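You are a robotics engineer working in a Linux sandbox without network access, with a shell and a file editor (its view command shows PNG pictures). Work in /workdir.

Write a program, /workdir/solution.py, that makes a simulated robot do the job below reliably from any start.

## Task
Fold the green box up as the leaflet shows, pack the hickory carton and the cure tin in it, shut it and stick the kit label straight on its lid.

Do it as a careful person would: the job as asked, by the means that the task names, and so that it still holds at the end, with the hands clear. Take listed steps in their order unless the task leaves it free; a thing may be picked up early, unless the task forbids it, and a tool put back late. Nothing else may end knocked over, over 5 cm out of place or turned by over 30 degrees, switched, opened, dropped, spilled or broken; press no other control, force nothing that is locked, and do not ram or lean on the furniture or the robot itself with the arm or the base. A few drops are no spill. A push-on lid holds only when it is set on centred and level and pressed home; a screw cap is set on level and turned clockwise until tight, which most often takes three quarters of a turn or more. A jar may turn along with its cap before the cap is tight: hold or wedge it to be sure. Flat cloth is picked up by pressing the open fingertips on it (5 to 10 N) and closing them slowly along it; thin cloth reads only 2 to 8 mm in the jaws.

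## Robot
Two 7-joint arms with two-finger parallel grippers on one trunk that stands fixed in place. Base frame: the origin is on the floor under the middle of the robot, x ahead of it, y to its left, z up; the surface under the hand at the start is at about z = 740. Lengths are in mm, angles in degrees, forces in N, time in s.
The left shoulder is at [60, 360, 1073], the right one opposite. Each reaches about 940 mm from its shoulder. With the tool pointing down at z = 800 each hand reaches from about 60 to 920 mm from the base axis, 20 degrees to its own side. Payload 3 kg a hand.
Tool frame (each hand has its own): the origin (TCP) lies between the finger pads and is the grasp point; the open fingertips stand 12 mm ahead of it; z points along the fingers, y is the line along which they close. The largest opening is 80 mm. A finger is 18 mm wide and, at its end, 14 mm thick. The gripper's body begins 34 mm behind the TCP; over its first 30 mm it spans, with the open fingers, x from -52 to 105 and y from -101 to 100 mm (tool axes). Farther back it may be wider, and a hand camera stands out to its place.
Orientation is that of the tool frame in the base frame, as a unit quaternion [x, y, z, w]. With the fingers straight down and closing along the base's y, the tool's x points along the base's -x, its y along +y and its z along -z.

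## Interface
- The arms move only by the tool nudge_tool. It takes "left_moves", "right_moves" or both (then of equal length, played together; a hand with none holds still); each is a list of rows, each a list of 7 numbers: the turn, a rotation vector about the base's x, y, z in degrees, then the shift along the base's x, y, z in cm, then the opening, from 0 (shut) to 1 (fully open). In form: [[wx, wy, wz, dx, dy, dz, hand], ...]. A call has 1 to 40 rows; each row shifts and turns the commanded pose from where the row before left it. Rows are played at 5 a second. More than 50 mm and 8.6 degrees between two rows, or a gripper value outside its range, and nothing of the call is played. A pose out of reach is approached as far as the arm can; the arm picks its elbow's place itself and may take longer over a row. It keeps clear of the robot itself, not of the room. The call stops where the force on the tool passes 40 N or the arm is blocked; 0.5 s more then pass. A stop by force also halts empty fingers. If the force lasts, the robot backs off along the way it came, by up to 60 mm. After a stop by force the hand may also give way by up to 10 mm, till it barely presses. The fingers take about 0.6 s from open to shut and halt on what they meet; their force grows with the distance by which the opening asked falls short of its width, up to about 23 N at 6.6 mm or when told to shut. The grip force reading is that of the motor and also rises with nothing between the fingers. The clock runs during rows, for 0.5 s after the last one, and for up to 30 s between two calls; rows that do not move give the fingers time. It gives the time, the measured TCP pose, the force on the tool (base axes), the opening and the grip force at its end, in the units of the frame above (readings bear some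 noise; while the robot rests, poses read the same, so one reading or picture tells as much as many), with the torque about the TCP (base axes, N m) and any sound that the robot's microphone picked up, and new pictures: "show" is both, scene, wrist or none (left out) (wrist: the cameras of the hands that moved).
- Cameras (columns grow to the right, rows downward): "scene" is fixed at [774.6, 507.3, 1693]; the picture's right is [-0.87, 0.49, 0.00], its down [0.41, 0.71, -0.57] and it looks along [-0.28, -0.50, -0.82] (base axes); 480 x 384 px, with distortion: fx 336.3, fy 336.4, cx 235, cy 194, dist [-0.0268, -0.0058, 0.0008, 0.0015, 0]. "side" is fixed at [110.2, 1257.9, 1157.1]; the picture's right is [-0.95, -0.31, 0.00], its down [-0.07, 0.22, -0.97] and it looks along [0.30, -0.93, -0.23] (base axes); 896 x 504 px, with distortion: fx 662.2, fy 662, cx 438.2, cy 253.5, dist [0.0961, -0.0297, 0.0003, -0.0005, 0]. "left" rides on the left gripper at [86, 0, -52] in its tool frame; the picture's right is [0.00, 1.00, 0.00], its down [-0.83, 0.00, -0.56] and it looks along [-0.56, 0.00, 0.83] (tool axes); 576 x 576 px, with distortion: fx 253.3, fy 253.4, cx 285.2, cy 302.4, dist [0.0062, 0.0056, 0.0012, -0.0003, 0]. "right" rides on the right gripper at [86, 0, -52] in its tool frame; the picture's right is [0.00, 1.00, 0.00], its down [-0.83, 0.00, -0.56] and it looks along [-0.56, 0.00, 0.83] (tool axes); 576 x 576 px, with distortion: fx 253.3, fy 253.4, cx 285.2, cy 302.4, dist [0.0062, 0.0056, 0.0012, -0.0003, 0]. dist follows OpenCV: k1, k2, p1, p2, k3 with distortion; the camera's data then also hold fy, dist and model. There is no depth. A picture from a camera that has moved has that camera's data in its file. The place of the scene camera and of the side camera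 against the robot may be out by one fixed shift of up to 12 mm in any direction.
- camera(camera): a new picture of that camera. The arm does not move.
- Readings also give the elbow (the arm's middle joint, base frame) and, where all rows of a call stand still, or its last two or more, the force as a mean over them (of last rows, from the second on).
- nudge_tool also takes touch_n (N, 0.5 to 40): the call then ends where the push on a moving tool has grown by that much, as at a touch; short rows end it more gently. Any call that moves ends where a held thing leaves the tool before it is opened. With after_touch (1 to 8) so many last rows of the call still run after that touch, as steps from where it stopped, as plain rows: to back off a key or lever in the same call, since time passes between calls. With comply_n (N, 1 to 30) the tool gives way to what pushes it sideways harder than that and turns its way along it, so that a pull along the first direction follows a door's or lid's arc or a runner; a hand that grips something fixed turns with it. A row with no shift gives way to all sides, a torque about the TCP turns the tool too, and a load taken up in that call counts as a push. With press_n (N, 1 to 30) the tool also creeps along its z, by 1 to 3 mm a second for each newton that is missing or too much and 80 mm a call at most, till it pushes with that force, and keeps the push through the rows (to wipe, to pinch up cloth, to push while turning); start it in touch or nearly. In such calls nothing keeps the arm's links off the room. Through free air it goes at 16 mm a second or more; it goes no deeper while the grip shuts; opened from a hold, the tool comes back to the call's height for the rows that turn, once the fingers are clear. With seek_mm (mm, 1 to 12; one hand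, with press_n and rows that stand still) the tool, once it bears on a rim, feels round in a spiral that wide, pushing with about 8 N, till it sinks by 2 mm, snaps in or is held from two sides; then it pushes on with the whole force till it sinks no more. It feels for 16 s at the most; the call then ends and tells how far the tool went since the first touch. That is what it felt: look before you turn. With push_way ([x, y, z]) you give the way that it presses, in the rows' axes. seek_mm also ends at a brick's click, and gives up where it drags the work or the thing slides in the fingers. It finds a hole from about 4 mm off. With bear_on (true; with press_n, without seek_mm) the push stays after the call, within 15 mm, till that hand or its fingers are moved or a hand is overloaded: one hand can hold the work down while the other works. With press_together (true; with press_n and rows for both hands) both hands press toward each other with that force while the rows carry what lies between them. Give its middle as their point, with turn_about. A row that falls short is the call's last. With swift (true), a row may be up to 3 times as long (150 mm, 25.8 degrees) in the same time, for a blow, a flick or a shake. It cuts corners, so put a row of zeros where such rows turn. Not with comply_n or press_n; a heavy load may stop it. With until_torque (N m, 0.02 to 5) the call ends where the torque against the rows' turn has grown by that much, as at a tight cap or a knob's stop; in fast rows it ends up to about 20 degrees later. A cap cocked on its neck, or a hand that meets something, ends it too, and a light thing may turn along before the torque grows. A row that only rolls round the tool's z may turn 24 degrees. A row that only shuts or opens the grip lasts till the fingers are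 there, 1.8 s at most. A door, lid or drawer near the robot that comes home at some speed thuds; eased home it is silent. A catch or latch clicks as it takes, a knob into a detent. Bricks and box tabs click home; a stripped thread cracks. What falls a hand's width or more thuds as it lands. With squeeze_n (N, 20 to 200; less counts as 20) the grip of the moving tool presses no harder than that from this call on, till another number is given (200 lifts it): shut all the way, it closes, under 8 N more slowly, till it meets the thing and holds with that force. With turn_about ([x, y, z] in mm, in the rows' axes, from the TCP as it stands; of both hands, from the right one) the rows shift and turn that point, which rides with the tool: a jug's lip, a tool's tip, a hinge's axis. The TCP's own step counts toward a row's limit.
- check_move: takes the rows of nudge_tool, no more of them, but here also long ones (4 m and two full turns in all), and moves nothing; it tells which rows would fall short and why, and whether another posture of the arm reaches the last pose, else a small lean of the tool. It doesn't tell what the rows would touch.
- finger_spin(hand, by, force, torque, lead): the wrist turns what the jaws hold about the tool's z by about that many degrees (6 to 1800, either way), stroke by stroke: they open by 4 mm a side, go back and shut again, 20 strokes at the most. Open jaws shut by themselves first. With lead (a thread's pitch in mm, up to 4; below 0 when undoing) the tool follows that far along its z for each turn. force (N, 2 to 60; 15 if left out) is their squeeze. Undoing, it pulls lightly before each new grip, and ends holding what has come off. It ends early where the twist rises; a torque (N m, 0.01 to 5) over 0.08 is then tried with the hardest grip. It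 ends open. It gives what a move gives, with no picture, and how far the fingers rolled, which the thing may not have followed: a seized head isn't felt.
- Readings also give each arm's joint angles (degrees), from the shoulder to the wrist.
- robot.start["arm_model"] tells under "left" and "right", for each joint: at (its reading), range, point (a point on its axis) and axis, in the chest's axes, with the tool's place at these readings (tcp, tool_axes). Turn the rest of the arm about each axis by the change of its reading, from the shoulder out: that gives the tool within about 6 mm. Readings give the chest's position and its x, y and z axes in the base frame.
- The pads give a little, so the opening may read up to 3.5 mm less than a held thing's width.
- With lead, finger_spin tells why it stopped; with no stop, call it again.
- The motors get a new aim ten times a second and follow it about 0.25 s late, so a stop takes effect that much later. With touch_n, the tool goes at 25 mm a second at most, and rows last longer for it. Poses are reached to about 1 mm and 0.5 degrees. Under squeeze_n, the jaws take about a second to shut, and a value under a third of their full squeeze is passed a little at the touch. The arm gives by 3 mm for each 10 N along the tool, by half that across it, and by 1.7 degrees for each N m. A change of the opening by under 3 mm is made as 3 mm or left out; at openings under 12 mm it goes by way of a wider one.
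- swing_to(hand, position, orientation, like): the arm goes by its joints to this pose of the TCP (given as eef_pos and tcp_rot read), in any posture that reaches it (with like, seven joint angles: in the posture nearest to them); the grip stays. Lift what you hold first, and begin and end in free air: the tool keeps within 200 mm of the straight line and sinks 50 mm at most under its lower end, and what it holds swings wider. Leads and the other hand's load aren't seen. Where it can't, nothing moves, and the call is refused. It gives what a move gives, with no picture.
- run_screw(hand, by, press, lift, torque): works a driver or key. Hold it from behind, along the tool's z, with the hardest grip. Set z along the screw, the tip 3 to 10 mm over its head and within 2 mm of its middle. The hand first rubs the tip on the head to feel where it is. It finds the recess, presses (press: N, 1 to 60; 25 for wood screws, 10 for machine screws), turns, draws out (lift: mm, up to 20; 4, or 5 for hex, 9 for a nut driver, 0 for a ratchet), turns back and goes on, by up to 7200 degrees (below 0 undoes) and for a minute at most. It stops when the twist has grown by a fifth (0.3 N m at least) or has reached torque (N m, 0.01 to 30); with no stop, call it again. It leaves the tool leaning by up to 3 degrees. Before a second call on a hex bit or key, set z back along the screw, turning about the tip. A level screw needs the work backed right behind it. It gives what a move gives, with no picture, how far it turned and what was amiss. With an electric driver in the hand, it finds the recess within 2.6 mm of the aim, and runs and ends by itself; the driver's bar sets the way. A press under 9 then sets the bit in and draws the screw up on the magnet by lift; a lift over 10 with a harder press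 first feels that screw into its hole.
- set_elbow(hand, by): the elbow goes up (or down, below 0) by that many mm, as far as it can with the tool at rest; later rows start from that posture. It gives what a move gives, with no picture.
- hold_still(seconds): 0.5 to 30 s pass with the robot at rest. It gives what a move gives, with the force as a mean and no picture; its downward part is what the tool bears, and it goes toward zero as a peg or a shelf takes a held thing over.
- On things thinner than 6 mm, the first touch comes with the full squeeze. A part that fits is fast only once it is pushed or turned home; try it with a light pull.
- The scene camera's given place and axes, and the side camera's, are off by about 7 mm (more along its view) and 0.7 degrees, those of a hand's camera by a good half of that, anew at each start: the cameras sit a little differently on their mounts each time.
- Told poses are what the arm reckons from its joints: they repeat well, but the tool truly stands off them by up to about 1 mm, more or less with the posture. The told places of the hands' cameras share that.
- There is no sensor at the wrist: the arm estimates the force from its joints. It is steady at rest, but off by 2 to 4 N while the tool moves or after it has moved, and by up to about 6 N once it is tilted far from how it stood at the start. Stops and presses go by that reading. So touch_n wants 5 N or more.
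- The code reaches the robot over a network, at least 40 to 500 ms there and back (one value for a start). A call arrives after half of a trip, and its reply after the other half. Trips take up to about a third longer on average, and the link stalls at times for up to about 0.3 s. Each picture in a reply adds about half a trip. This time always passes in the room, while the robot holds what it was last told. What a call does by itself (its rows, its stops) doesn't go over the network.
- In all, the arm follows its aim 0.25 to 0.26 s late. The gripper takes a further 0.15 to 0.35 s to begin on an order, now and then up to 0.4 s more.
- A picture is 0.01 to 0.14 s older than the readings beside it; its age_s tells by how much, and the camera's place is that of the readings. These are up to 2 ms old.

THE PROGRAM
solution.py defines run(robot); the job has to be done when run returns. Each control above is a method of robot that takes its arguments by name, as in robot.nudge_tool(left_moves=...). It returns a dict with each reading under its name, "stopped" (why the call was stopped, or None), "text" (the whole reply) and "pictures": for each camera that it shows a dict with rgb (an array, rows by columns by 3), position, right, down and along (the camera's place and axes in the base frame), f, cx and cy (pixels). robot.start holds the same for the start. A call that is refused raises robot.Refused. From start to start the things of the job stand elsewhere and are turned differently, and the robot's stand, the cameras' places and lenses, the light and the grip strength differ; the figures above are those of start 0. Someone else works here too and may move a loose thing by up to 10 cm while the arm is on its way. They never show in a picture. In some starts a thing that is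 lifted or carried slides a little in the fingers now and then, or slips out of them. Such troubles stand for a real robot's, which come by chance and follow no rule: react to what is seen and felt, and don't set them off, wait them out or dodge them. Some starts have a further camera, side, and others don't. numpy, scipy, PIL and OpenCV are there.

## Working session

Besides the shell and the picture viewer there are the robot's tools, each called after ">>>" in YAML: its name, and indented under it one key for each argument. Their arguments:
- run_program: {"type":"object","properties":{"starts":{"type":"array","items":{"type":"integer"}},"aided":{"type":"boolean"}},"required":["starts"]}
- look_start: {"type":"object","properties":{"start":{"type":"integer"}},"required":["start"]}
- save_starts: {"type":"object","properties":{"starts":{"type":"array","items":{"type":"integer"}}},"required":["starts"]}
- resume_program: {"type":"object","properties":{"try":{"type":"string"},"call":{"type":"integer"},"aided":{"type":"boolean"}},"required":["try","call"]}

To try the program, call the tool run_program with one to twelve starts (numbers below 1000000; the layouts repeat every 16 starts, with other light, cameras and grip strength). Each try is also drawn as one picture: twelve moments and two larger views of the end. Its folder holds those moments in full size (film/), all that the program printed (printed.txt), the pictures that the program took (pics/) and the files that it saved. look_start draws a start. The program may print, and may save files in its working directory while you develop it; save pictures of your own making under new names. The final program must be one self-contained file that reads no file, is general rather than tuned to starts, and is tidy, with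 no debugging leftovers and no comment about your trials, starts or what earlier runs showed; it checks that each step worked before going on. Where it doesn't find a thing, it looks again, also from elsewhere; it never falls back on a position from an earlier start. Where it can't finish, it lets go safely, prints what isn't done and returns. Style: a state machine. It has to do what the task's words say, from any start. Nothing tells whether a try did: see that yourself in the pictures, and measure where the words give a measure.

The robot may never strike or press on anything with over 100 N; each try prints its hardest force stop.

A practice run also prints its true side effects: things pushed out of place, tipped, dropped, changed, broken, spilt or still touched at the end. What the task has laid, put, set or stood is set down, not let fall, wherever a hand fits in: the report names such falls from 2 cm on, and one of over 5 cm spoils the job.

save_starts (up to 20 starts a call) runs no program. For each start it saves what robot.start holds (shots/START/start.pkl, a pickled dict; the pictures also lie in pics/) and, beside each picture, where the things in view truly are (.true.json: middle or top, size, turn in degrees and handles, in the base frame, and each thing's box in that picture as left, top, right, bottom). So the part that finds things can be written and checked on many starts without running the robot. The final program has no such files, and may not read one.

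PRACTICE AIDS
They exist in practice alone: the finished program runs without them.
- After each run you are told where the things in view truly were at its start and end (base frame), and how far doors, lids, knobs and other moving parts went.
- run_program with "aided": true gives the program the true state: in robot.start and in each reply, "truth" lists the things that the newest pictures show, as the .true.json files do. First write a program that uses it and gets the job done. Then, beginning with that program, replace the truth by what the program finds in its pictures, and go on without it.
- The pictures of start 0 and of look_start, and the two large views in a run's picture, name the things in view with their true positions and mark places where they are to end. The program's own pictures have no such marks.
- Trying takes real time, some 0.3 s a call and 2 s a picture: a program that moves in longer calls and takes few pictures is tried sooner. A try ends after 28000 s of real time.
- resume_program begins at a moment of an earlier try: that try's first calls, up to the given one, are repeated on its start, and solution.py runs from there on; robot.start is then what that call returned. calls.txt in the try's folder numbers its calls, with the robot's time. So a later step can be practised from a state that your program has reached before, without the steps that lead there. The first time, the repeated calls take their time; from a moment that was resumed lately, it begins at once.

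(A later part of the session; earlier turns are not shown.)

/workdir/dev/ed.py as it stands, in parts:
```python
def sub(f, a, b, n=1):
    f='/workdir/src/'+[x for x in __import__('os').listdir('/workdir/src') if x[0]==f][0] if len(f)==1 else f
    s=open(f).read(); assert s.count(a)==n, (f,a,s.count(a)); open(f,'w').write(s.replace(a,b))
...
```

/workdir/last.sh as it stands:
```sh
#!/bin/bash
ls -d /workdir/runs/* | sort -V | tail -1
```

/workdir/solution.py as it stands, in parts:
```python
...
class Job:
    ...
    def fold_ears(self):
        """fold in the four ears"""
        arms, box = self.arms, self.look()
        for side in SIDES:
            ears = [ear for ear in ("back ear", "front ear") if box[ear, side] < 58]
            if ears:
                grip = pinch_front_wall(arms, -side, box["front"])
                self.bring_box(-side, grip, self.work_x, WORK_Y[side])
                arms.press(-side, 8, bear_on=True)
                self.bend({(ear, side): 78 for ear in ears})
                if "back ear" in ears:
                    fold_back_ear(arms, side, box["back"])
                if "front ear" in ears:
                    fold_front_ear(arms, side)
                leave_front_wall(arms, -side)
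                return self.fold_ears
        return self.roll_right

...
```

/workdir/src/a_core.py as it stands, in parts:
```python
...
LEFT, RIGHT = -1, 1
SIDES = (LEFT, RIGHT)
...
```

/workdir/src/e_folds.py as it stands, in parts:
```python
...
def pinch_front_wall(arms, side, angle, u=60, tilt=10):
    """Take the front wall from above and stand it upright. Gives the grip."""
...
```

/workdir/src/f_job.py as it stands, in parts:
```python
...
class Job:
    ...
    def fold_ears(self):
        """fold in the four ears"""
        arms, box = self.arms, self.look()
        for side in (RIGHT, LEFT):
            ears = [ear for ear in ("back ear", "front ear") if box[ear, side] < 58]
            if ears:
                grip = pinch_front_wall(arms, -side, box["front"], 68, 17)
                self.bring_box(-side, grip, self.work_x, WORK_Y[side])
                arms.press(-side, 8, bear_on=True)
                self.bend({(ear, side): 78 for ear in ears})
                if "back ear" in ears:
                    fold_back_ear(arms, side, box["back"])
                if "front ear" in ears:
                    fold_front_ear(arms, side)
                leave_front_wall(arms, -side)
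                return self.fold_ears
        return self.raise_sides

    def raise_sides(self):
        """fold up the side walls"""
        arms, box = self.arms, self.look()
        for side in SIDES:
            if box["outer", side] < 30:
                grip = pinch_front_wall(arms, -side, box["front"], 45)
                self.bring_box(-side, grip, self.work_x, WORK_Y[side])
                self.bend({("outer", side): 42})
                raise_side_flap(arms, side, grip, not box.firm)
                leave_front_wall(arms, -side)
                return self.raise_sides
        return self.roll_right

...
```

```bash
cd /workdir && cat dev/dbg.py dev/dry.py lg.sh dev/ed.py dev/lk.py; cat dev/kin.py; ls runs | tail -20
```

```text
# ================================================================ DEBUG LAYER
import os as _os, pickle as _pk, sys as _sys, time as _time, base64 as _b64, zlib as _zl, traceback as _tb
np.set_printoptions(precision=1, suppress=True, linewidth=250, formatter={'float': lambda x: '%.0f' % x})
_log = open('log.txt', 'w')
def print(*a):
    _log.write(' '.join(str(x) for x in a)+'\n'); _log.flush()
_NAMES = {'front': 'front wall', 'back': 'back wall', 'lid': 'lid', 'tuck': 'tuck flap', 'outer': 'outer wall', 'rim': 'wall top', 'inner': 'inner wall', 'front ear': 'front ear', 'back ear': 'back ear', 'wing': 'lid wing'}
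_SH = {'front': 'F', 'back': 'B', 'lid': 'lid', 'tuck': 'tk', 'outer': 'O', 'rim': 'T', 'inner': 'I', 'front ear': 'fe', 'back ear': 'be', 'wing': 'w'}
def _tn(c): return 'green box '+(_NAMES[c] if isinstance(c, str) else HAND[c[1]]+' '+_NAMES[c[0]])
def _sh(c): return _SH[c] if isinstance(c, str) else HAND[c[1]][0].upper()+_SH[c[0]]
class _D: n = 0; job = None; truth = {}; fresh = {}; looks = 0; reading = None
def _where():
    f = _sys._getframe(2); out = []
    while f and f.f_code.co_name != 'run':
        if f.f_code.co_name not in ('both', 'one', 'sided', 'press', 'call', '<lambda>', '<dictcomp>') and not f.f_code.co_name.startswith('_'): out.append('%s:%d' % (f.f_code.co_name, f.f_lineno))
        f = f.f_back
    return out[0] if out else ''
class _Spy:
    def __init__(s, robot): s.r = robot; s.start = robot.start; s.Refused = robot.Refused
    def __getattr__(s, name):
        def call(**kw):
            _D.n += 1; r = getattr(s.r, name)(**kw)
            if name != 'nudge_tool':
                print('  #%d %s %s' % (_D.n, name, r['text'][:150].replace('\n', ' / ') if name == 'check_move' else (np.array(kw['like']), np.array(r[kw['hand']+'_joint angles'])) if name == 'swing_to' else '')); return r
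            _D.fresh = {t['name']: t for t in r.get('truth') or []}; _D.truth.update(_D.fresh); a = _D.job.arms; old = a.reading; a.reading = _D.reading = r
            t = '  #%d %s t=%.0f' % (_D.n, _where(), r['time_s'])
            for side in SIDES:
                if HAND[side]+'_moves' in kw: t += ' | %s%s F%s g%.1f' % (HAND[side][0], np.array2string(a.at(side).tip, formatter={'float': lambda x: '%.1f' % x}), a.force(side), a.gap(side))
            a.reading = old
            if r['stopped']: t += ' TOUCH' if 'as much as was asked' in r['stopped'] else ' STOP: '+str(r['stopped'])[:200]
            extra = [l for l in r['text'].split('\n') if not l.startswith(('left_', 'right_', 'time_s', 'chest', 'left joints', 'right joints', 'stops so far')) and l.strip() and l != r['stopped']]
            if 'out of reach' in r['text'] or 'blocked' in r['text'] or any(r[h+'_joint angles'][5] < 18 or r[h+'_joint angles'][3] > 160 or abs(r[h+'_joint angles'][2]) > 75 for h in ('left', 'right') if h+'_moves' in kw): t += ' J%s%s' % (np.array(r['left_joint angles']), np.array(r['right_joint angles']))
            if extra: t += ' || '+' / '.join(extra)[:250]
            b = _D.fresh.get('green box')
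            if b:
                t += ' ## '+' '.join('%s=%.0f' % (_sh(c), _D.fresh[_tn(c)]['now']) for c in SLOT if _tn(c) in _D.fresh and 1.5 < abs(_D.fresh[_tn(c)]['now']) and not (abs(_D.fresh[_tn(c)]['now']-90) < 1.5 and c[0] in ('outer', 'rim', 'inner', 'front ear', 'back ear')))
                t += ' box%s y%.0f' % (local(a.frame, vec(*b['centre']))[:2], wrap(b['yaw']-a.frame[2])) + (' tilt%d' % b['tilt'] if b['tilt'] else '')
            l = _D.fresh.get('kit label')
            if l and _where().startswith(('peel', 'lay', 'press_on', 'face_l')): t += ' label%s y%.1f t%d' % (np.array2string(local(a.frame, vec(*l['centre']))-Z*740, formatter={'float': lambda x: '%.1f' % x}), wrap(l['yaw']-a.frame[2]), l['tilt'])
            print(t); return r
        return call
def _pack_reading(r):
    r = {k: v for k, v in r.items() if k != 'arm_model'}
    r['pictures'] = {k: dict(p, rgb=cv2.imencode('.png', np.asarray(p['rgb']))[1]) for k, p in r['pictures'].items()}
    return r
_follow = follow_box
def follow_box(box, views, worked=(), **kw):
    prior = box.state.copy(); t0 = _time.process_time(); q = _follow(box, views, worked, **kw); T = _D.fresh; _D.looks += 1
    _pk.dump(dict(reading=_pack_reading(_D.reading), prior=prior, worked=list(worked), mounts=_D.job.mounts, result=box.state.copy(), firm=box.firm, truth=dict(_D.truth), kw=kw), open('look%03d.pkl' % _D.n, 'wb'))
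    t = 'LOOK #%d q=%.2f %s cpu%.1f' % (_D.n, q, box.pose, _time.process_time()-t0)
    if 'green box' in T: t += ' err[%.1f %.1f %.1f]' % (*(box.pose[:2]-T['green box']['centre'][:2]), wrap(box.pose[2]-T['green box']['yaw']))
    for c in SLOT:
        tr = T.get(_tn(c), {}).get('now')
        if (abs(box[c]) > 3 or abs(tr or 0) > 3) and not (abs(box[c]-90) < 4 and abs((tr or 90)-90) < 4 and not isinstance(c, str)): t += ' %s=%.0f' % (_sh(c), box[c])+('(%.0f)' % tr if tr is not None and abs(tr-box[c]) > 3 else '')
    print(t)
    if CHEAT and 'green box' in T:
        for c in SLOT:
            if _tn(c) in T and abs(T[_tn(c)]['now']-box[c]) > 6: box[c] = T[_tn(c)]['now']
        if np.linalg.norm(box.pose[:2]-T['green box']['centre'][:2]) > 4: box.state[:3] = (*T['green box']['centre'][:2], T['green box']['yaw'])
        return 1
    return q
_find_item = find_item
def find_item(item, views, *a, **k):
    lie = _find_item(item, views, *a, **k); T = _D.truth.get(item.name)
    print('ITEM', item.name, lie and (lie.pose, lie.size[2]), T and lie and 'err[%.1f %.1f %.1f]' % (*(lie.pose[:2]-T['centre'][:2]), wrap(lie.pose[2]-T['yaw'], 180))); return lie
def _save_job(job, name):
    d = {k: v for k, v in job.__dict__.items() if k not in ('arms', 'views')}
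    d['box'] = job.box and job.box.state; d['firm'] = job.box and job.box.firm; d['label'] = job.label and job.label.state; d['room'] = job.room and np.clip(job.room.distance, -60, 120).round().astype(np.int8)
    d['lies'] = {i.name: l and tuple(l) for i, l in job.lies.items()}; d['packed'] = [i.name for i in job.packed]; d['asked'] = job.arms.asked_gap; d['state'] = name; d['n'] = _D.n
    open('state%03d.bin' % _D.n, 'wb').write(_b64.b64encode(_zl.compress(_pk.dumps(d))))
def _load_job(job, blob):
    d = _pk.loads(_zl.decompress(_b64.b64decode(blob))); N = {i.name: i for i in ITEMS}
    job.arms.asked_gap = d.pop('asked'); name = d.pop('state'); _D.n = d.pop('n'); job.__dict__.update(d); job.fresh = False
    job.box = Box(d['box']); job.box.firm = job.__dict__.pop('firm', set()); job.label = Label(d['label'][:3], d['label'][3]); job.room = Room.__new__(Room); job.room.distance = d['room'].astype(float)
    job.lies = {N[k]: Lie(*l) for k, l in d['lies'].items()}; job.packed = {N[k] for k in d['packed']}
    return getattr(job, FIRST or name)
class _End(BaseException): pass
def _wrap_state(name):
    f = getattr(Job, name)
    def g(self):
        if name == STOP_AT: raise _End
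        _save_job(self, name); print('STATE %s #%d t=%.0f' % (name, _D.n, self.arms.reading['time_s']))
        try: return f(self)
        except Trouble as e:
            print('TROUBLE', name, e); _D.troubles = getattr(_D, 'troubles', 0)+1
            if _D.troubles > MAX_TROUBLE: raise _End
            raise
    g.__name__ = name; g.__doc__ = f.__doc__; setattr(Job, name, g)
for _n, _f in list(vars(Job).items()):
    if callable(_f) and (_f.__doc__ or 'A')[0].islower() and not _n.startswith('_'): _wrap_state(_n)
def run(robot):
    job = _D.job = Job(_Spy(robot))
    try: job.run(_load_job(job, BLOB) if BLOB else None)
    except _End: print('END')
    except Exception: print(_tb.format_exc())
    T = _D.truth
    if 'green box' in T and 'kit label' in T:
        p = vec(*T['green box']['centre'][:2], T['green box']['yaw']); print('RESULT', *['%s%s y%.0f t%d;' % (n, local(p, vec(*T[n]['centre']))-Z*740, wrap(T[n]['yaw']-p[2], 180 if n != 'kit label' else 360), T[n]['tilt']) for n in ('kit label', 'cure tin', 'hickory carton') if n in T], *['%s=%.0f' % (_sh(c), T[_tn(c)]['now']) for c in SLOT if _tn(c) in T and abs(T[_tn(c)]['now']-90) > 4])
    print('FINISHED #%d t=%.0f' % (_D.n, job.arms.reading['time_s']))
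"""dry run from a saved survey: ideal robot with min-norm joint tracking; vision replaced by what the job expects"""
import sys, os, pickle, numpy as np, glob, zlib, base64, linecache, re
sys.path.insert(0, '/workdir/dev'); from stub import Stub; import kin
os.chdir('/workdir/tmp'); G = {}
SRC = ''.join(open('/workdir/src/'+f).read() for f in sorted(os.listdir('/workdir/src'))); LINES = SRC.split('\n')
exec(compile(SRC, 'sol', 'exec'), G); globals().update(G)
np.set_printoptions(precision=0, suppress=True, linewidth=250, formatter={'float': lambda x: '%.0f' % x})
k = int(sys.argv[1]); f = [f for f in sorted(glob.glob('/workdir/runs/*/state00[1-9].bin')) if int(re.search(r'start(\d+)', f)[1]) % 16 == k][-1]
d = pickle.loads(zlib.decompress(base64.b64decode(open(f).read()))); r = Stub(k); job = Job(r); N = {i.name: i for i in ITEMS}
job.box = Box(d['box']); job.label = Label(d['label'][:3], d['label'][3]); job.room = Room.__new__(Room); job.room.distance = d['room'].astype(float)
job.lies = {N[n]: Lie(*l) for n, l in d['lies'].items()}; job.edge = d['edge']
def snap(self, paths):
    self.arms.both({s: p+[STILL]*2 for s, p in paths.items()}, step=45, angle=8.4); return []
Job.snap = snap
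G['follow_box'] = G['fit_edges'] = lambda *a, **k: 1
G['find_item'] = lambda item, views, *a, **k: job.lies[item]
if os.path.exists('/workdir/dev/dry_x.py'): exec(open('/workdir/dev/dry_x.py').read())
Arms.force = lambda self, side: vec(0, 0, 0) if 'idle =' in LINES[sys._getframe(1).f_lineno-1] else vec(0, -8, 0)
def stack():
    f = sys._getframe(2); names = []
    while f: names.append(f.f_code.co_name); f = f.f_back
    return [n for n in names if n not in ('both', 'one', 'sided', 'press', 'snap', 'nudge_tool', 'play', 'drive', 'g', '<module>', 'run')]
def hook(s, l, rr, kw):
    names = stack(); s.r['text'] = 'click' if 'seat_side_wall' in names and 'press_n' in kw else ''
    if 'pick' in names or 'place_blank' in names: s.r['stopped'] = None
    if 'pick' in names and s.r['left_finger_gap'] < 70: s.r['left_finger_gap'] += 4.5
    for h, m in (('left', l), ('right', rr)):
        if m and 'pinch' in names: s.r[h+'_finger_gap'] = 3
        s.r[h+'_joint angles'] = list(Q[h][0])
NEAR = {}; Q = {h: kin.track(h, np.array(r.start[h+'_eef_pos']), Rotation.from_quat(r.start[h+'_tcp_rot']), np.array(r.start[h+'_joint angles'])) for h in HAND.values()}
def rowhook(old, l, rr):
    n = stack(); name = n[0]+('<'+n[1] if n[0] in ('hold_down', 'pinch', 'unpinch', 'look', 'pinch_front_wall', 'hold_by_tuck', 'carry_box', 'press_on_lid') else '')
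    P = {h: [np.array(old[h+'_eef_pos']), Rotation.from_quat(old[h+'_tcp_rot']), old[h+'_finger_gap']] for h in ('left', 'right')}
    e = NEAR.setdefault(name, dict(hands=999, arm=999, joint=99, j='', j3=0, err=0))
    for i in range(len(l or rr)):
        for h, m in (('left', l), ('right', rr)):
            if not m: continue
            P[h] = [P[h][0]+10*np.array(m[i][3:6]), Rotation.from_rotvec(m[i][:3], degrees=True)*P[h][1], 80*m[i][6]]
            if any(m[i][:6]):
                Q[h] = q, err, mar, _ = kin.track(h, P[h][0], P[h][1], Q[h][0], 6); e['err'] = max(e['err'], err)
                if mar.min() < e['joint']: e['joint'] = mar.min(); e['j'] = '%s j%d' % (h[0], mar.argmin()+1)
                if abs(q[2]) > abs(e['j3']): e['j3'] = q[2]; e['q'] = h[0]+str(q)
        T = [(p+R.apply([0, 0, 12]), R, g) for p, R, g in P.values()]
        e['arm'] = min(e['arm'], kin.bodydist(T[0], Q['right'][3]), kin.bodydist(T[1], Q['left'][3]))
        if 'hands' in sys.argv and np.linalg.norm(T[0][0]-T[1][0]) < 260 and i % 2 == 0: e['hands'] = min(e['hands'], kin.handhand(*T)[0])
def swing_to(hand, position, orientation, like):
    q = np.array(like)
    for _ in range(6): q[0] += q[2]-like[2]; q[2] = like[2]; Q[hand] = kin.track(hand, np.array(position), Rotation.from_quat(orientation), q, 30); q = Q[hand][0].copy()
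    r.r = dict(r.r); r.r[hand+'_joint angles'] = list(q); r.swings += 1; return r.r
def check_move(**kw):
    (key, rows), = kw.items(); h = key[:-6]; p, R, q = np.array(r.r[h+'_eef_pos']), Rotation.from_quat(r.r[h+'_tcp_rot']), Q[h][0]
    for w in rows:
        for _ in range(10): p = p+np.array(w[3:6]); R = Rotation.from_rotvec(np.array(w[:3])/10, degrees=True)*R; q, err, mar, _ = kin.track(h, p, R, q, 10)
        if err > 3: return {'text': ''}
    return {'text': 'every row is in reach'}
r.rowhook = rowhook; r.hook = hook; r.swing_to = swing_to; r.check_move = check_move; r.swings = 0
for n, f in list(vars(Job).items()):
    if callable(f) and (f.__doc__ or 'A')[0].islower() and not n.startswith('_'):
        def g(self, f=f, n=n):
            if 'v' in sys.argv: print(n, r.n, '%.0f' % r.r['time_s'], self.box.pose, [l.pose for l in self.lies.values()] if n == 'clear_table' else '')
            return f(self)
        g.__name__ = n; g.__doc__ = f.__doc__; setattr(Job, n, g)
job.run(job.clear_table); print('layout', k, 'calls', r.n, 'rows', r.rows, 'swings', r.swings, 'time %.0f' % r.r['time_s'])
for n, e in NEAR.items():
    if e['hands'] < 15 or e['arm'] < 105 or e['joint'] < 5 or abs(e['j3']) > 60 or e['err'] > 3: print('  %-30s hands %3.0f arm %3.0f margin %.0f %s err %.0f %s' % (n, e['hands'], e['arm'], e['joint'], e['j'], e['err'], e['q'] if abs(e['j3']) > 60 else ''))
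#!/bin/bash
# lg.sh [dir-or-start] [from to]: without a range, only the main lines
R=$(/workdir/last.sh); if [ -n "$1" ] && [ "$1" != . ]; then R=$(ls -d /workdir/runs/*start$1 /workdir/runs/*start$1_* /workdir/runs/$1* 2>/dev/null | sort -V | tail -1); fi; echo $R
if [ -n "$2" ]; then awk -v a=$2 -v b=$3 '/^  #/{n=substr($1,2)+0} n>=a && n<=b' $R/log.txt | sed -E 's/ \(the readings are from after.*measured one//' | cut -c1-${W:-210}
else grep -E '^[^ ]|^  [^#]|STOP|\|\|' $R/log.txt | grep -vE '^ITEM.*err\[-?[0-2]\.. -?[0-2]\.. -?[0-2]\..\]' | sed -E 's/ \(the readings are from after.*measured one//; s/ cpu[0-9.]+//' | awk '/^STATE/{printf "%s%s ", $2, $3; next} {print}' | cut -c1-${W:-210}; fi
grep -v "^$" $R/printed.txt | grep -vE "^(STATE|LOOK|  #|END|TROUBLE|RESULT|FINISHED|ITEM)" | tail -5
def sub(f, a, b, n=1):
    f='/workdir/src/'+[x for x in __import__('os').listdir('/workdir/src') if x[0]==f][0] if len(f)==1 else f
    s=open(f).read(); assert s.count(a)==n, (f,a,s.count(a)); open(f,'w').write(s.replace(a,b))
def cut(f, a, b, new):
    """replace from the start of a up to (not including) b"""
    f='/workdir/src/'+[x for x in __import__('os').listdir('/workdir/src') if x[0]==f][0] if len(f)==1 else f
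    s=open(f).read(); assert s.count(a)==1, (f,a,s.count(a)); i=s.index(a); j=s.index(b,i+1) if b else len(s); open(f,'w').write(s[:i]+new+s[j:])
"""lk.py look.pkl [refit]: overlay of a saved look"""
exec(open('/workdir/dev/off.py').read())
NAMES = {'front': 'front wall', 'back': 'back wall', 'lid': 'lid', 'tuck': 'tuck flap', 'outer': 'outer wall', 'rim': 'wall top', 'inner': 'inner wall', 'front ear': 'front ear', 'back ear': 'back ear', 'wing': 'lid wing'}
SH = {'front': 'F', 'back': 'B', 'lid': 'lid', 'tuck': 'tk', 'outer': 'O', 'rim': 'T', 'inner': 'I', 'front ear': 'fe', 'back ear': 'be', 'wing': 'w'}
tn = lambda c: 'green box '+(NAMES[c] if isinstance(c, str) else HAND[c[1]]+' '+NAMES[c[0]])
sh = lambda c: SH[c] if isinstance(c, str) else HAND[c[1]][0].upper()+SH[c[0]]
def load(f):
    d = pickle.load(open(f, 'rb')); r = d['reading']
    for p in r['pictures'].values(): p['rgb'] = cv2.imdecode(p['rgb'], 1)
    d['views'] = views_of([r], d['mounts']); d['fresh'] = {t['name']: t for t in r.get('truth') or []}
    return d
def true_box(d):
    b = Box(d['result']); T = d['fresh']
    if 'green box' in T: b.state[:3] = (*T['green box']['centre'][:2], T['green box']['yaw'])
    for c in SLOT:
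        if tn(c) in T: b[c] = T[tn(c)]['now']
    return b
def show(b, d):
    t = true_box(d); e = b.pose-t.pose
    return 'err[%.1f %.1f %.1f] ' % (e[0], e[1], wrap(e[2]))+' '.join('%s=%.0f' % (sh(c), b[c])+('(%.0f)' % t[c] if abs(t[c]-b[c]) > 3 else '') for c in SLOT if abs(t[c]-b[c]) > 3 or c in d['worked'])
def crop(v, b, size=600):
    im = overlay(v, b, 576); px = v.project(np.vstack(b.hulls())); lo, hi = np.nanmin(px, 0), np.nanmax(px, 0); c = (lo+hi)/2; r = max(hi-lo)/2+15
    return cv2.warpAffine(im, np.array([[1, 0, r-c[0]], [0, 1, r-c[1]]])*size/(2*r), (size, size), flags=cv2.INTER_CUBIC)
if __name__ == '__main__':
    ims = []
    for f in [a for a in sys.argv[1:] if a.endswith('.pkl')]:
        d = load(f); b = Box(d['result'])
        if 'refit' in sys.argv: b = Box(d['prior']); b.firm = d.get('firm', set()); print('q=%.2f' % follow_box(b, d['views'], d['worked']), end=' ')
        if 'true' in sys.argv: b = true_box(d)
        print(f[-25:], show(b, d)); ims += [crop(v, b) for v in d['views']]
    save(ims, 2 if len(ims) <= 4 else 4)
"""offline arm + hand + box model"""
import numpy as np, pickle
from scipy.spatial.transform import Rotation as Rot
np.set_printoptions(precision=1, suppress=True, linewidth=200)
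A = lambda *a: np.array(a if len(a) > 1 else a[0], float)
unit = lambda v: A(v)/np.linalg.norm(v)
def frame(z, x):
    z = unit(z); x = A(x); x = unit(x - z*(x@z)); return Rot.from_matrix(np.c_[x, np.cross(z, x), z])
def rot(axis, deg): return Rot.from_rotvec(unit(axis)*deg, degrees=True)
X, Y, Z = np.eye(3)
sind = lambda a: np.sin(np.radians(a)); cosd = lambda a: np.cos(np.radians(a))
M = pickle.load(open('/workdir/shots/13/start.pkl','rb'))['arm_model']
def rod(a, t):
    K = np.array([[0,-a[2],a[1]],[a[2],0,-a[0]],[-a[1],a[0],0]]); return np.eye(3)+np.sin(t)*K+(1-np.cos(t))*K@K
def fk(h, q):
    m = M[h]; R = np.eye(3); p = np.zeros(3); ax = []; pts = []
    for i in range(7):
        a = unit(m['axis'][i]); o = A(m['point'][i]); ax.append(R@a); pts.append(R@o+p+A(0,0,1073))
        Q = rod(a, np.radians(q[i]-m['at'][i])); p = p+R@(o-Q@o); R = R@Q
    return R@A(m['tcp'])+p+A(0,0,1073), R@A(m['tool_axes']).T, A(ax), A(pts)
def ik(h, p, R, q0=None, n=60):
    m = M[h]; lim = A(m['range']); q = A(m['at'] if q0 is None else q0); mid = lim.mean(1); half = (lim[:,1]-lim[:,0])/2
    for k in range(n):
        t, Q, ax, pts = fk(h, q)
        e = np.r_[(p-t)/300, Rot.from_matrix(R.as_matrix()@Q.T).as_rotvec()]
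        J = np.vstack([np.cross(ax, t-pts).T/300, ax.T])
        Ji = J.T@np.linalg.inv(J@J.T+1e-3*np.eye(6))
        g = -((q-mid)/half)**7*0.5; g[2] -= q[2]/400
        dq = Ji@e+(np.eye(7)-np.linalg.pinv(J)@J)@g*(k < n-10)
        dq *= min(1, 0.3/np.abs(dq).max()) if np.abs(dq).max() else 1
        q = np.clip(q+np.degrees(dq), lim[:,0], lim[:,1])
    t, Q, ax, pts = fk(h, q)
    err = np.linalg.norm(p-t)+5*np.degrees(Rot.from_matrix(R.as_matrix()@Q.T).magnitude())
    mar = np.minimum(q-lim[:,0], lim[:,1]-q); mar[3] = min(q[3]-27, 174-q[3])
    return q, err, mar, pts
def cuboid(x, y, z, s=6):
    g = [np.linspace(a, b, max(2, int((b-a)/s)+1)) for a, b in (x, y, z)]
    P = np.stack(np.meshgrid(*g, indexing='ij'), -1); m = np.zeros(P.shape[:3], bool)
    m[[0,-1]] = 1; m[:,[0,-1]] = 1; m[:,:,[0,-1]] = 1
    return P[m]
def cyl(r, z0, z1):
    return A([[r*np.cos(a), r*np.sin(a), z] for a in np.linspace(0, 2*np.pi, 40) for z in np.arange(z0, z1, 8)])
def hand(gap):
    """point clouds, tool axes from the fingertips' middle"""
    return {'f+': cuboid((-9,9),(gap/2,gap/2+14),(-46,0),4), 'f-': cuboid((-9,9),(-gap/2-14,-gap/2),(-46,0),4),
      'body': cuboid((-31,31),(-101,100),(-112,-46)), 'block': cuboid((-52,-31),(-17,17),(-112,-54)),
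      'cam': np.r_[cuboid((80,106),(-14,14),(-80,-50)), cuboid((31,86),(-6,6),(-100,-75))], 'wrist': cyl(50,-290,-112)}
PAN = {'floor': (None, None, None, [(-108,-66.6),(108,-66.6),(108,66.6),(-108,66.6)]),
 'F': ('floor', (0,-66.6), -X, [(-105,-66.6),(105,-66.6),(105,-131.6),(-105,-131.6)]),
 'B': ('floor', (0,66.6), X, [(-105,66.6),(105,66.6),(105,131.6),(-105,131.6)]),
 'lid': ('B', (0,131.6), X, [(-97,131.6),(97,131.6),(97,261),(-97,261)]),
 'tuck': ('lid', (0,261), X, [(-95,261),(95,261),(95,300),(80,320),(-80,320),(-95,300)])}
for s, n in ((-1,'L'),(1,'R')):
    m = lambda P: [(s*u, v) for u, v in P]
    PAN[n+'O'] = ('floor', (s*108.2,0), -s*Y, m([(108.2,-68),(173.3,-68),(173.3,68),(108.2,68)]))
    PAN[n+'T'] = (n+'O', (s*173.3,0), -s*Y, m([(173.3,-66),(180.1,-66),(180.1,66),(173.3,66)]))
    PAN[n+'I'] = (n+'T', (s*180.1,0), -s*Y, m([(180.1,-64),(243,-61),(243,61),(180.1,64)]))
    PAN[n+'Fe'] = ('F', (s*105,0), -s*Y, m([(105,-70),(168,-70),(168,-118),(156,-128),(105,-130)]))
    PAN[n+'Be'] = ('B', (s*105,0), -s*Y, m([(105,70),(168,70),(168,118),(156,128),(105,130)]))
    PAN[n+'w'] = ('lid', (s*97,0), -s*Y, m([(97,133),(120,141),(143,164),(154,190),(154,235),(97,255)]))
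def panels(ang):
    T = {}
    for n, (par, o, ax, poly) in PAN.items():
        if par is None: T[n] = (np.eye(3), np.zeros(3)); continue
        R, p = T[par]; o = A(o[0], o[1], 1.5); Q = rod(ax, np.radians(ang.get(n, 0))); T[n] = (R@Q, p+R@(o-Q@o))
    return T
def pdist(P, poly):
    """distance of points (flat frame) from the 3 mm slab"""
    poly = A(poly); a = poly; b = np.roll(poly, -1, 0); d = b-a; q = P[:,None,:2]-a
    t = np.clip((q*d).sum(-1)/(d*d).sum(-1), 0, 1); e = np.linalg.norm(q-t[...,None]*d, axis=-1).min(1)
    cr = d[:,0]*q[...,1]-d[:,1]*q[...,0]; ins = (cr >= 0).all(1) | (cr <= 0).all(1)
    return np.hypot(np.where(ins, 0, e), P[:,2]-1.5)-1.5
def clear(tip, R, gap, ang, lim=12, skip=()):
    out = []; T = panels(ang)
    for k, C in hand(gap).items():
        P = R.apply(C)+tip
        if P[:,2].min() < lim and k[0] != 'f': out.append('%s-table %.0f' % (k, P[:,2].min()))
        for n, (Q, p) in T.items():
            if k[0] == 'f' and n in skip: continue
            d = pdist((P-p)@Q, PAN[n][3]).min()
            if d < lim: out.append('%s-%s %.0f' % (k, n, d))
    return out
def handhand(a, b):
    from scipy.spatial import cKDTree
    P, Q = [R.apply(np.vstack(list(hand(g).values())))+t for t, R, g in (a, b)]
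    return cKDTree(P).query(Q)[0].min(), np.linalg.norm(a[0]-a[1].apply([0,0,219])-b[0]+b[1].apply([0,0,219]))
def reach(h, path, x, y, yaw):
    """worst error and joint margin over a path of (tip, R) in the box frame"""
    B = rot(Z, yaw); q = None; worst = (99, 0); E = 0; zmin = 999
    for w in path:
        tip, R = w[:2]
        q, err, mar, pts = ik(h, B.apply(tip-R.apply([0,0,12]))+A(x,y,740), B*R, q, 80 if q is None else 25)
        E = max(E, err); worst = min(worst, (mar.min(), mar.argmin()+1)); zmin = min(zmin, pts[4,2]-740)
    return 'err%.0f m%.0f(j%d) wz%.0f' % (E, *worst, zmin)
def track(h, p, R, q, n=4):
    lim = A(M[h]['range']); Rm = R.as_matrix()
    for k in range(n):
        t, Q, ax, pts = fk(h, q)
        e = np.r_[(p-t)/300, Rot.from_matrix(Rm@Q.T).as_rotvec()]
        if np.abs(e).max() < 2e-3: break
        J = np.vstack([np.cross(ax, t-pts).T/300, ax.T])
        dq = J.T@np.linalg.solve(J@J.T+2e-3*np.eye(6), e); q = np.clip(q+np.degrees(dq), lim[:,0], lim[:,1])
    t, Q, ax, pts = fk(h, q); mar = np.minimum(q-lim[:,0], lim[:,1]-q); mar[3] = min(q[3]-27, 174-q[3])
    return q, np.linalg.norm(p-t)+3*np.degrees(Rot.from_matrix(Rm@Q.T).magnitude()), mar, np.vstack([pts[[3, 5, 6]], t-Q[:,2]*45])
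def armdist(a, b):
    t = np.linspace(0, 1, 10)[:, None]; P, Q = [np.vstack([c[i]+t*(c[i+1]-c[i]) for i in range(3)]) for c in (a, b)]
    D = np.linalg.norm(P[:,None]-Q[None], axis=-1); i, j = np.unravel_index(D.argmin(), D.shape); return D.min(), i/10, j/10
_BODY = A([(x, y, z) for x in (-31, 31) for y in (-100, -50, 0, 50, 100) for z in (-112, -46)])
def bodydist(T, c):
    t = np.linspace(0, 1, 12)[:, None]; P = np.vstack([c[i]+t*(c[i+1]-c[i]) for i in range(2)])
    return np.linalg.norm(P[:,None]-(T[1].apply(_BODY)+T[0])[None], axis=-1).min()
092_start13
093_start13
094_start13
095_start13
096_start13
097_start13
098_start13
099_start13
100_start13
101_start13
102_start13
103_start13
104_start13
105_start13
106_start13
107_start112
107_start114
107_start117
107_start124
108_start124
```

```bash
cd /workdir && ls runs/106_start13 runs/106_start13/film runs/108_start124 | head -70; ./lg.sh 107_start112 | tail -30; ./lg.sh 107_start124 | tail -30; ./lg.sh 108 | tail
```

```text
runs/106_start13:
calls.txt
film
film.png
log.txt
look302.pkl
look333.pkl
pics
printed.txt
solution.py
state301.bin
state332.bin

runs/106_start13/film:
00_805s.png
01_805s.png
02_805s.png
03_852s.png
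04_852s.png
05_852s.png
06_852s.png
07_852s.png
08_852s.png
09_893s.png
10_893s.png
11_893s.png

runs/108_start124:
calls.txt
film
film.png
log.txt
look034.pkl
pics
printed.txt
solution.py
state033.bin
/workdir/runs/107_start112
survey#0 clear_table#4 clear_table#15 clear_table#26 place_blank#26 LOOK #27 q=0.98 [406 75 -97] err[-0.2 1.1 -0.4]
place_blank#33 LOOK #34 q=0.99 [451 117 -91] err[-0.0 0.7 0.1]
raise_front#36 raise_front#59 LOOK #60 q=0.93 [460 114 -88] err[-0.9 1.0 -0.0] F=86 Lfe=-26 Rfe=-24
raise_back#62 raise_back#81 LOOK #82 q=0.78 [456 114 -87] err[-0.9 0.9 -0.2] F=86 B=66 lid=9 Lfe=-26 Rfe=-25
fold_ears#84 fold_ears#97 LOOK #98 q=0.83 [500 119 -90] err[-0.5 1.3 -0.1] F=86 B=50 lid=9 Lfe=87(81) Lbe=75(72) Rfe=-25
fold_ears#113 LOOK #114 q=0.86 [501 206 -90] err[-1.1 1.2 0.4] F=87 B=49 lid=9 Lfe=86(81) Lbe=75(72) Rfe=85(82) Rbe=81(78)
roll_right#116 roll_right#126 LOOK #127 q=0.80 [501 207 -90] err[-0.8 1.3 0.5] F=86 B=51 lid=9 Lfe=86(81) Lbe=75(72) RO=40 Rfe=86(82) Rbe=81(78)
  #139 play:1210 t=343 | r[106.1 -27.8 28.5] F[0 -0 1] g13.2 STOP: stopped in row 9 (right hand): the held thing left the tool; the commanded pose is now the measured one ## F=85 B=85 lid=17 RT=69 RI=109 box[0 
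  #140 play:1210 t=344 | r[105.6 -28.2 28.7] F[1 4 2] g9.2 STOP: stopped in row 4 (right hand): the held thing left the tool; the commanded pose is now the measured one ## F=85 B=85 lid=17 RT=73 RI=108 box[0 -1
  #143 seat_side_wall:1222 t=349 | r[103.3 -27.2 22.3] F[-1 -1 15] g14.4 || heard: click, click ## F=88 B=86 lid=15 RT=82 RI=97 box[0 -1] y1
roll_right#147 LOOK #148 q=0.68 [499 208 -89] err[-0.7 1.6 -0.2] F=88 B=87 lid=-7 LI=-3 Lfe=86(81) Lbe=76(71) RT=90(83) RI=90(96)
roll_left#150 roll_left#163 LOOK #164 q=0.67 [501 119 -90] err[-0.7 0.7 -0.1] F=90 B=90 lid=-11(-7) LO=16 LT=-1(18) Lfe=86 Lbe=76(72) RT=90(83) RI=90(96)
roll_left#176 LOOK #177 q=0.66 [501 121 -90] err[-0.1 -0.1 0.2] F=90 B=90 lid=-11(-6) LO=21 LT=-4(21) LI=-4(-1) Lfe=85 Lbe=76(72) RT=90(83) RI=90(96)
roll_left#189 LOOK #190 q=0.67 [502 123 -90] err[-0.4 0.1 -0.1] F=90 B=90 lid=-10(-6) LO=22 LT=-5(22) LI=-5(-0) Lfe=85 Lbe=76(72) RT=90(83) RI=90(96)
roll_left#202 LOOK #203 q=0.68 [503 126 -91] err[0.5 -0.2 -0.5] F=90 B=90 lid=-10(-6) LO=26 LT=-9(22) LI=-9(-0) Lfe=85 Lbe=76(72) RT=90(83) RI=90(96)
roll_left#215 LOOK #216 q=0.67 [502 128 -91] err[-0.3 0.7 0.1] F=90 B=90 lid=-10(-6) LO=27 LT=-10(23) LI=-10(-0) Lfe=85 Lbe=77(72) RT=90(83) RI=90(96)
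roll_left#228 LOOK #229 q=0.67 [502 131 -91] err[0.0 0.7 -0.0] F=90 B=90 lid=-10(-6) LO=29 LT=-12(23) LI=-11(-0) Lfe=85 Lbe=77(72) RT=90(83) RI=90(96)
Not done: gave up at the step 'roll the left wall over its ears' and did not go on.
RESULT kit label[503 -106 75] y29 t0; cure tin[-393 -109 10] y-44 t0; hickory carton[-295 225 10] y-90 t0; lid=-6 tk=-0 LO=6 LT=23 LI=-0 Lfe=81 Lbe=72 Lw=0 RT=83 RI=96 Rw=0
FINISHED #246 t=603
/workdir/runs/107_start124
survey#0 clear_table#4 clear_table#15 clear_table#26 place_blank#26 LOOK #27 q=0.99 [722 80 70] err[-0.1 0.2 0.0]
place_blank#33 LOOK #34 q=0.99 [591 68 -9] err[-0.6 -0.5 0.0]
  #39 place_blank:1553 t=118 | l[640.0 305.2 1.6] F[0 -1 -0] g0.0 | r[473.5 -64.1 0.4] F[-2 -2 -2] g3.2 STOP: stopped in row 39 (right hand): the force on the tool passed its limit at 40 N J[-129 -52 135 113 59
TROUBLE place_blank stopped in row 39 (right hand): the force on the tool passed its limit at 40 N
place_blank: stopped in row 39 (right hand): the force on the tool passed its limit at 40 N
place_blank#41 LOOK #42 q=0.17 [682 72 36] err[110.3 -54.5 123.5] lid=-12 tk=31 Lbe=-0(7) RO=-6(0)
LOOK #43 q=0.18 [681 71 35] err[109.4 -55.4 122.8] lid=-14 tk=45 Lbe=-0(7)
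LOOK #44 q=0.16 [678 72 36] err[105.6 -54.4 123.6] lid=-15 tk=41 LO=-5(-0) Lbe=-0(7) Rw=-3(0)
TROUBLE place_blank the box does not look as it should
END
RESULT kit label[406 113 75] y34 t0; cure tin[-400 -46 10] y88 t0; hickory carton[-312 206 10] y87 t0; F=0 B=0 lid=0 tk=0 LO=-0 LT=-0 LI=0 Lfe=0 Lbe=7 Lw=0 RO=0 RT=-0 RI=-0 Rfe=0 Rbe=0 Rw=0
FINISHED #44 t=139
/workdir/runs/108_start124
place_blank#33 LOOK #34 q=0.97 [591 67 -9] err[-0.5 -0.5 0.0]
END
RESULT kit label[399 97 75] y34 t0; cure tin[-407 -62 10] y88 t0; hickory carton[-320 190 10] y87 t0; F=0 B=-0 lid=0 tk=0 LO=0 LT=-0 LI=0 Lfe=0 Lbe=0 Lw=0 RO=0 RT=-0 RI=0 Rfe=0 Rw=0
FINISHED #49 t=126
```

View /workdir/start0/pics/000_scene.png

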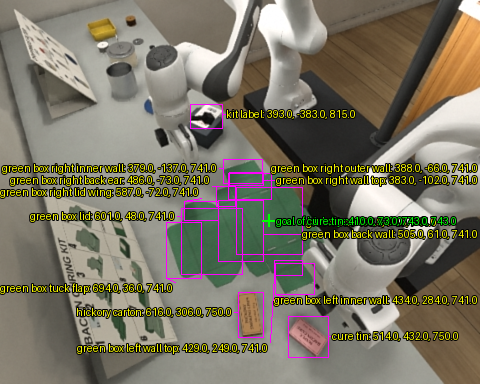

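```bash
cd /workdir && cat > tmp/ed1.py <<'E'
exec(open('/workdir/dev/ed.py').read())
sub('f','pinch_front_wall(arms, -side, box["front"], 45)','pinch_front_wall(arms, -side, box["front"])',2)
sub('f','''        for side in (RIGHT, LEFT):
            ears =''','''        for side in SIDES:
            ears =''')
E
python3 tmp/ed1.py; time python3 dev/dry.py 2 hands; cat tmp/k7.py; ls -t runs/*/state00[1-9].bin | head -20
```

```text
layout 2 calls 290 rows 2346 swings 11 time 614
  pick                           hands 999 arm 269 margin 0 l j4 err 3 
  clear_table                    hands 999 arm 278 margin 4 l j4 err 1 
  fold_front_wall                hands   9 arm 115 margin 0 r j7 err 27 
  unpinch<leave_front_wall       hands 123 arm 163 margin 5 l j4 err 1 
  fold_back_wall                 hands 999 arm 196 margin 3 l j4 err 1 
  look<raise_back                hands 999 arm 298 margin 21 r j4 err 0 r[-28 -9 65 153 38 29 -87]
  fold_back_ear                  hands  32 arm 102 margin 22 l j4 err 1 
  fold_front_ear                 hands  12 arm  87 margin 3 l j4 err 1 
  raise_side_flap                hands  20 arm  78 margin 11 l j4 err 1 
  curl_side_flap                 hands  50 arm  98 margin 16 l j4 err 1 
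  roll                           hands  47 arm 134 margin 26 l j4 err 1 l[-51 8 66 127 -7 55 -71]
  seat_side_wall                 hands   2 arm  68 margin 18 l j4 err 1 
  leave_side_wall                hands  22 arm  85 margin 14 l j4 err 1 
  look<roll                      hands 999 arm 359 margin 15 l j4 err 1 l[-70 6 62 113 -2 77 -97]
  pinch_front_wall<fold_tuck     hands 999 arm 320 margin 5 l j4 err 1 
  look<fold_tuck                 hands 999 arm 320 margin 5 l j4 err 0 
  shut_lid                       hands  27 arm  75 margin 23 l j4 err 1 
  face_label                     hands   3 arm  74 margin 32 l j4 err 0 
  peel_label                     hands  31 arm  72 margin 57 l j4 err 0 
  lay_label                      hands   1 arm  57 margin 0 l j6 err 166 l[-99 -17 98 122 -161 -33 79]
  press_on_lid<lay_label         hands  27 arm  76 margin 45 r j4 err 1 
  look<finish                    hands 999 arm 242 margin 0 l j5 err 664 l[-164 1 164 86 -164 -33 119]
import sys; sys.path.insert(0,'/workdir/dev')
exec(open('/workdir/dev/off.py').read())
import kin
def ikj3(h,p,R,j3,q0):
    lim=np.array(kin.M[h]['range']); q=np.array(q0,float); q[2]=j3; idx=[0,1,3,4,5,6]
    for k in range(60):
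        t,Q,ax,pts=kin.fk(h,q); e=np.r_[(p-t)/300,Rotation.from_matrix(R.as_matrix()@Q.T).as_rotvec()]
        if np.abs(e).max()<1e-3: break
        J=np.vstack([np.cross(ax,t-pts).T/300,ax.T])[:,idx]; dq=np.linalg.solve(J.T@J+1e-3*np.eye(6),J.T@e); dq*=min(1,0.3/np.abs(dq).max()); q[idx]+=np.degrees(dq)
    return q,np.abs(e).max(),pts
def solve(side,w,pose,j3=15):
    h=HAND[side]; R=rot(Z,pose[2])*w.turn; p=placed(pose,w.tip)-R.apply(Z)*12+Z*740
    # go from upright at the same heading
    x=R.apply(X); R0=upright(np.degrees(np.arctan2(x[1],x[0]))); az=np.degrees(np.arctan2(p[1]+360*side,p[0]-60)); hd=np.degrees(np.arctan2(x[1],x[0]))
    q=np.array([az-j3,20,j3,120,0,50,wrap(az-hd+180+45)-45])
    q,e,pts=ikj3(h,p,R0,j3,q); d=(R*R0.inv()).as_rotvec()
    for t in np.linspace(0,1,7)[1:]: q,e,pts=ikj3(h,p,Rotation.from_rotvec(d*t)*R0,j3,q)
    return q,e,pts
if __name__=='__main__':
  for side,yaws in ((RIGHT,(-90,-30,0,20,40)),(LEFT,(-150,-180,-200))):
    for x,y in ((500,50),(500,150),(570,120),(620,150)):
      for yaw in yaws:
        pose=vec(x,y,yaw); out=[]
        for flip in (0,180):
            out.append('lay%d %s'%(flip,solve(side,way((19,-26,86),rot(X,45)*upright(flip)),pose)[0].round()[[1,3,4,5,6]]))
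        for flip in (0,180):
            out.append('prs%d %s'%(flip,solve(-side,way((19,40,68),rot(X,-20)*upright(flip)),pose)[0].round()[[1,3,4,5,6]]))
        print(HAND[side],pose,*out)
runs/107_start114/state004.bin
runs/107_start117/state004.bin
runs/107_start124/state004.bin
runs/107_start112/state004.bin
runs/090_start13/state004.bin
runs/090_start2/state004.bin
runs/083_start2/state004.bin
runs/083_start12/state004.bin
runs/083_start13/state004.bin
runs/079_start13/state004.bin
real	0m8.179s
user	0m8.158s
sys	0m0.080s
```

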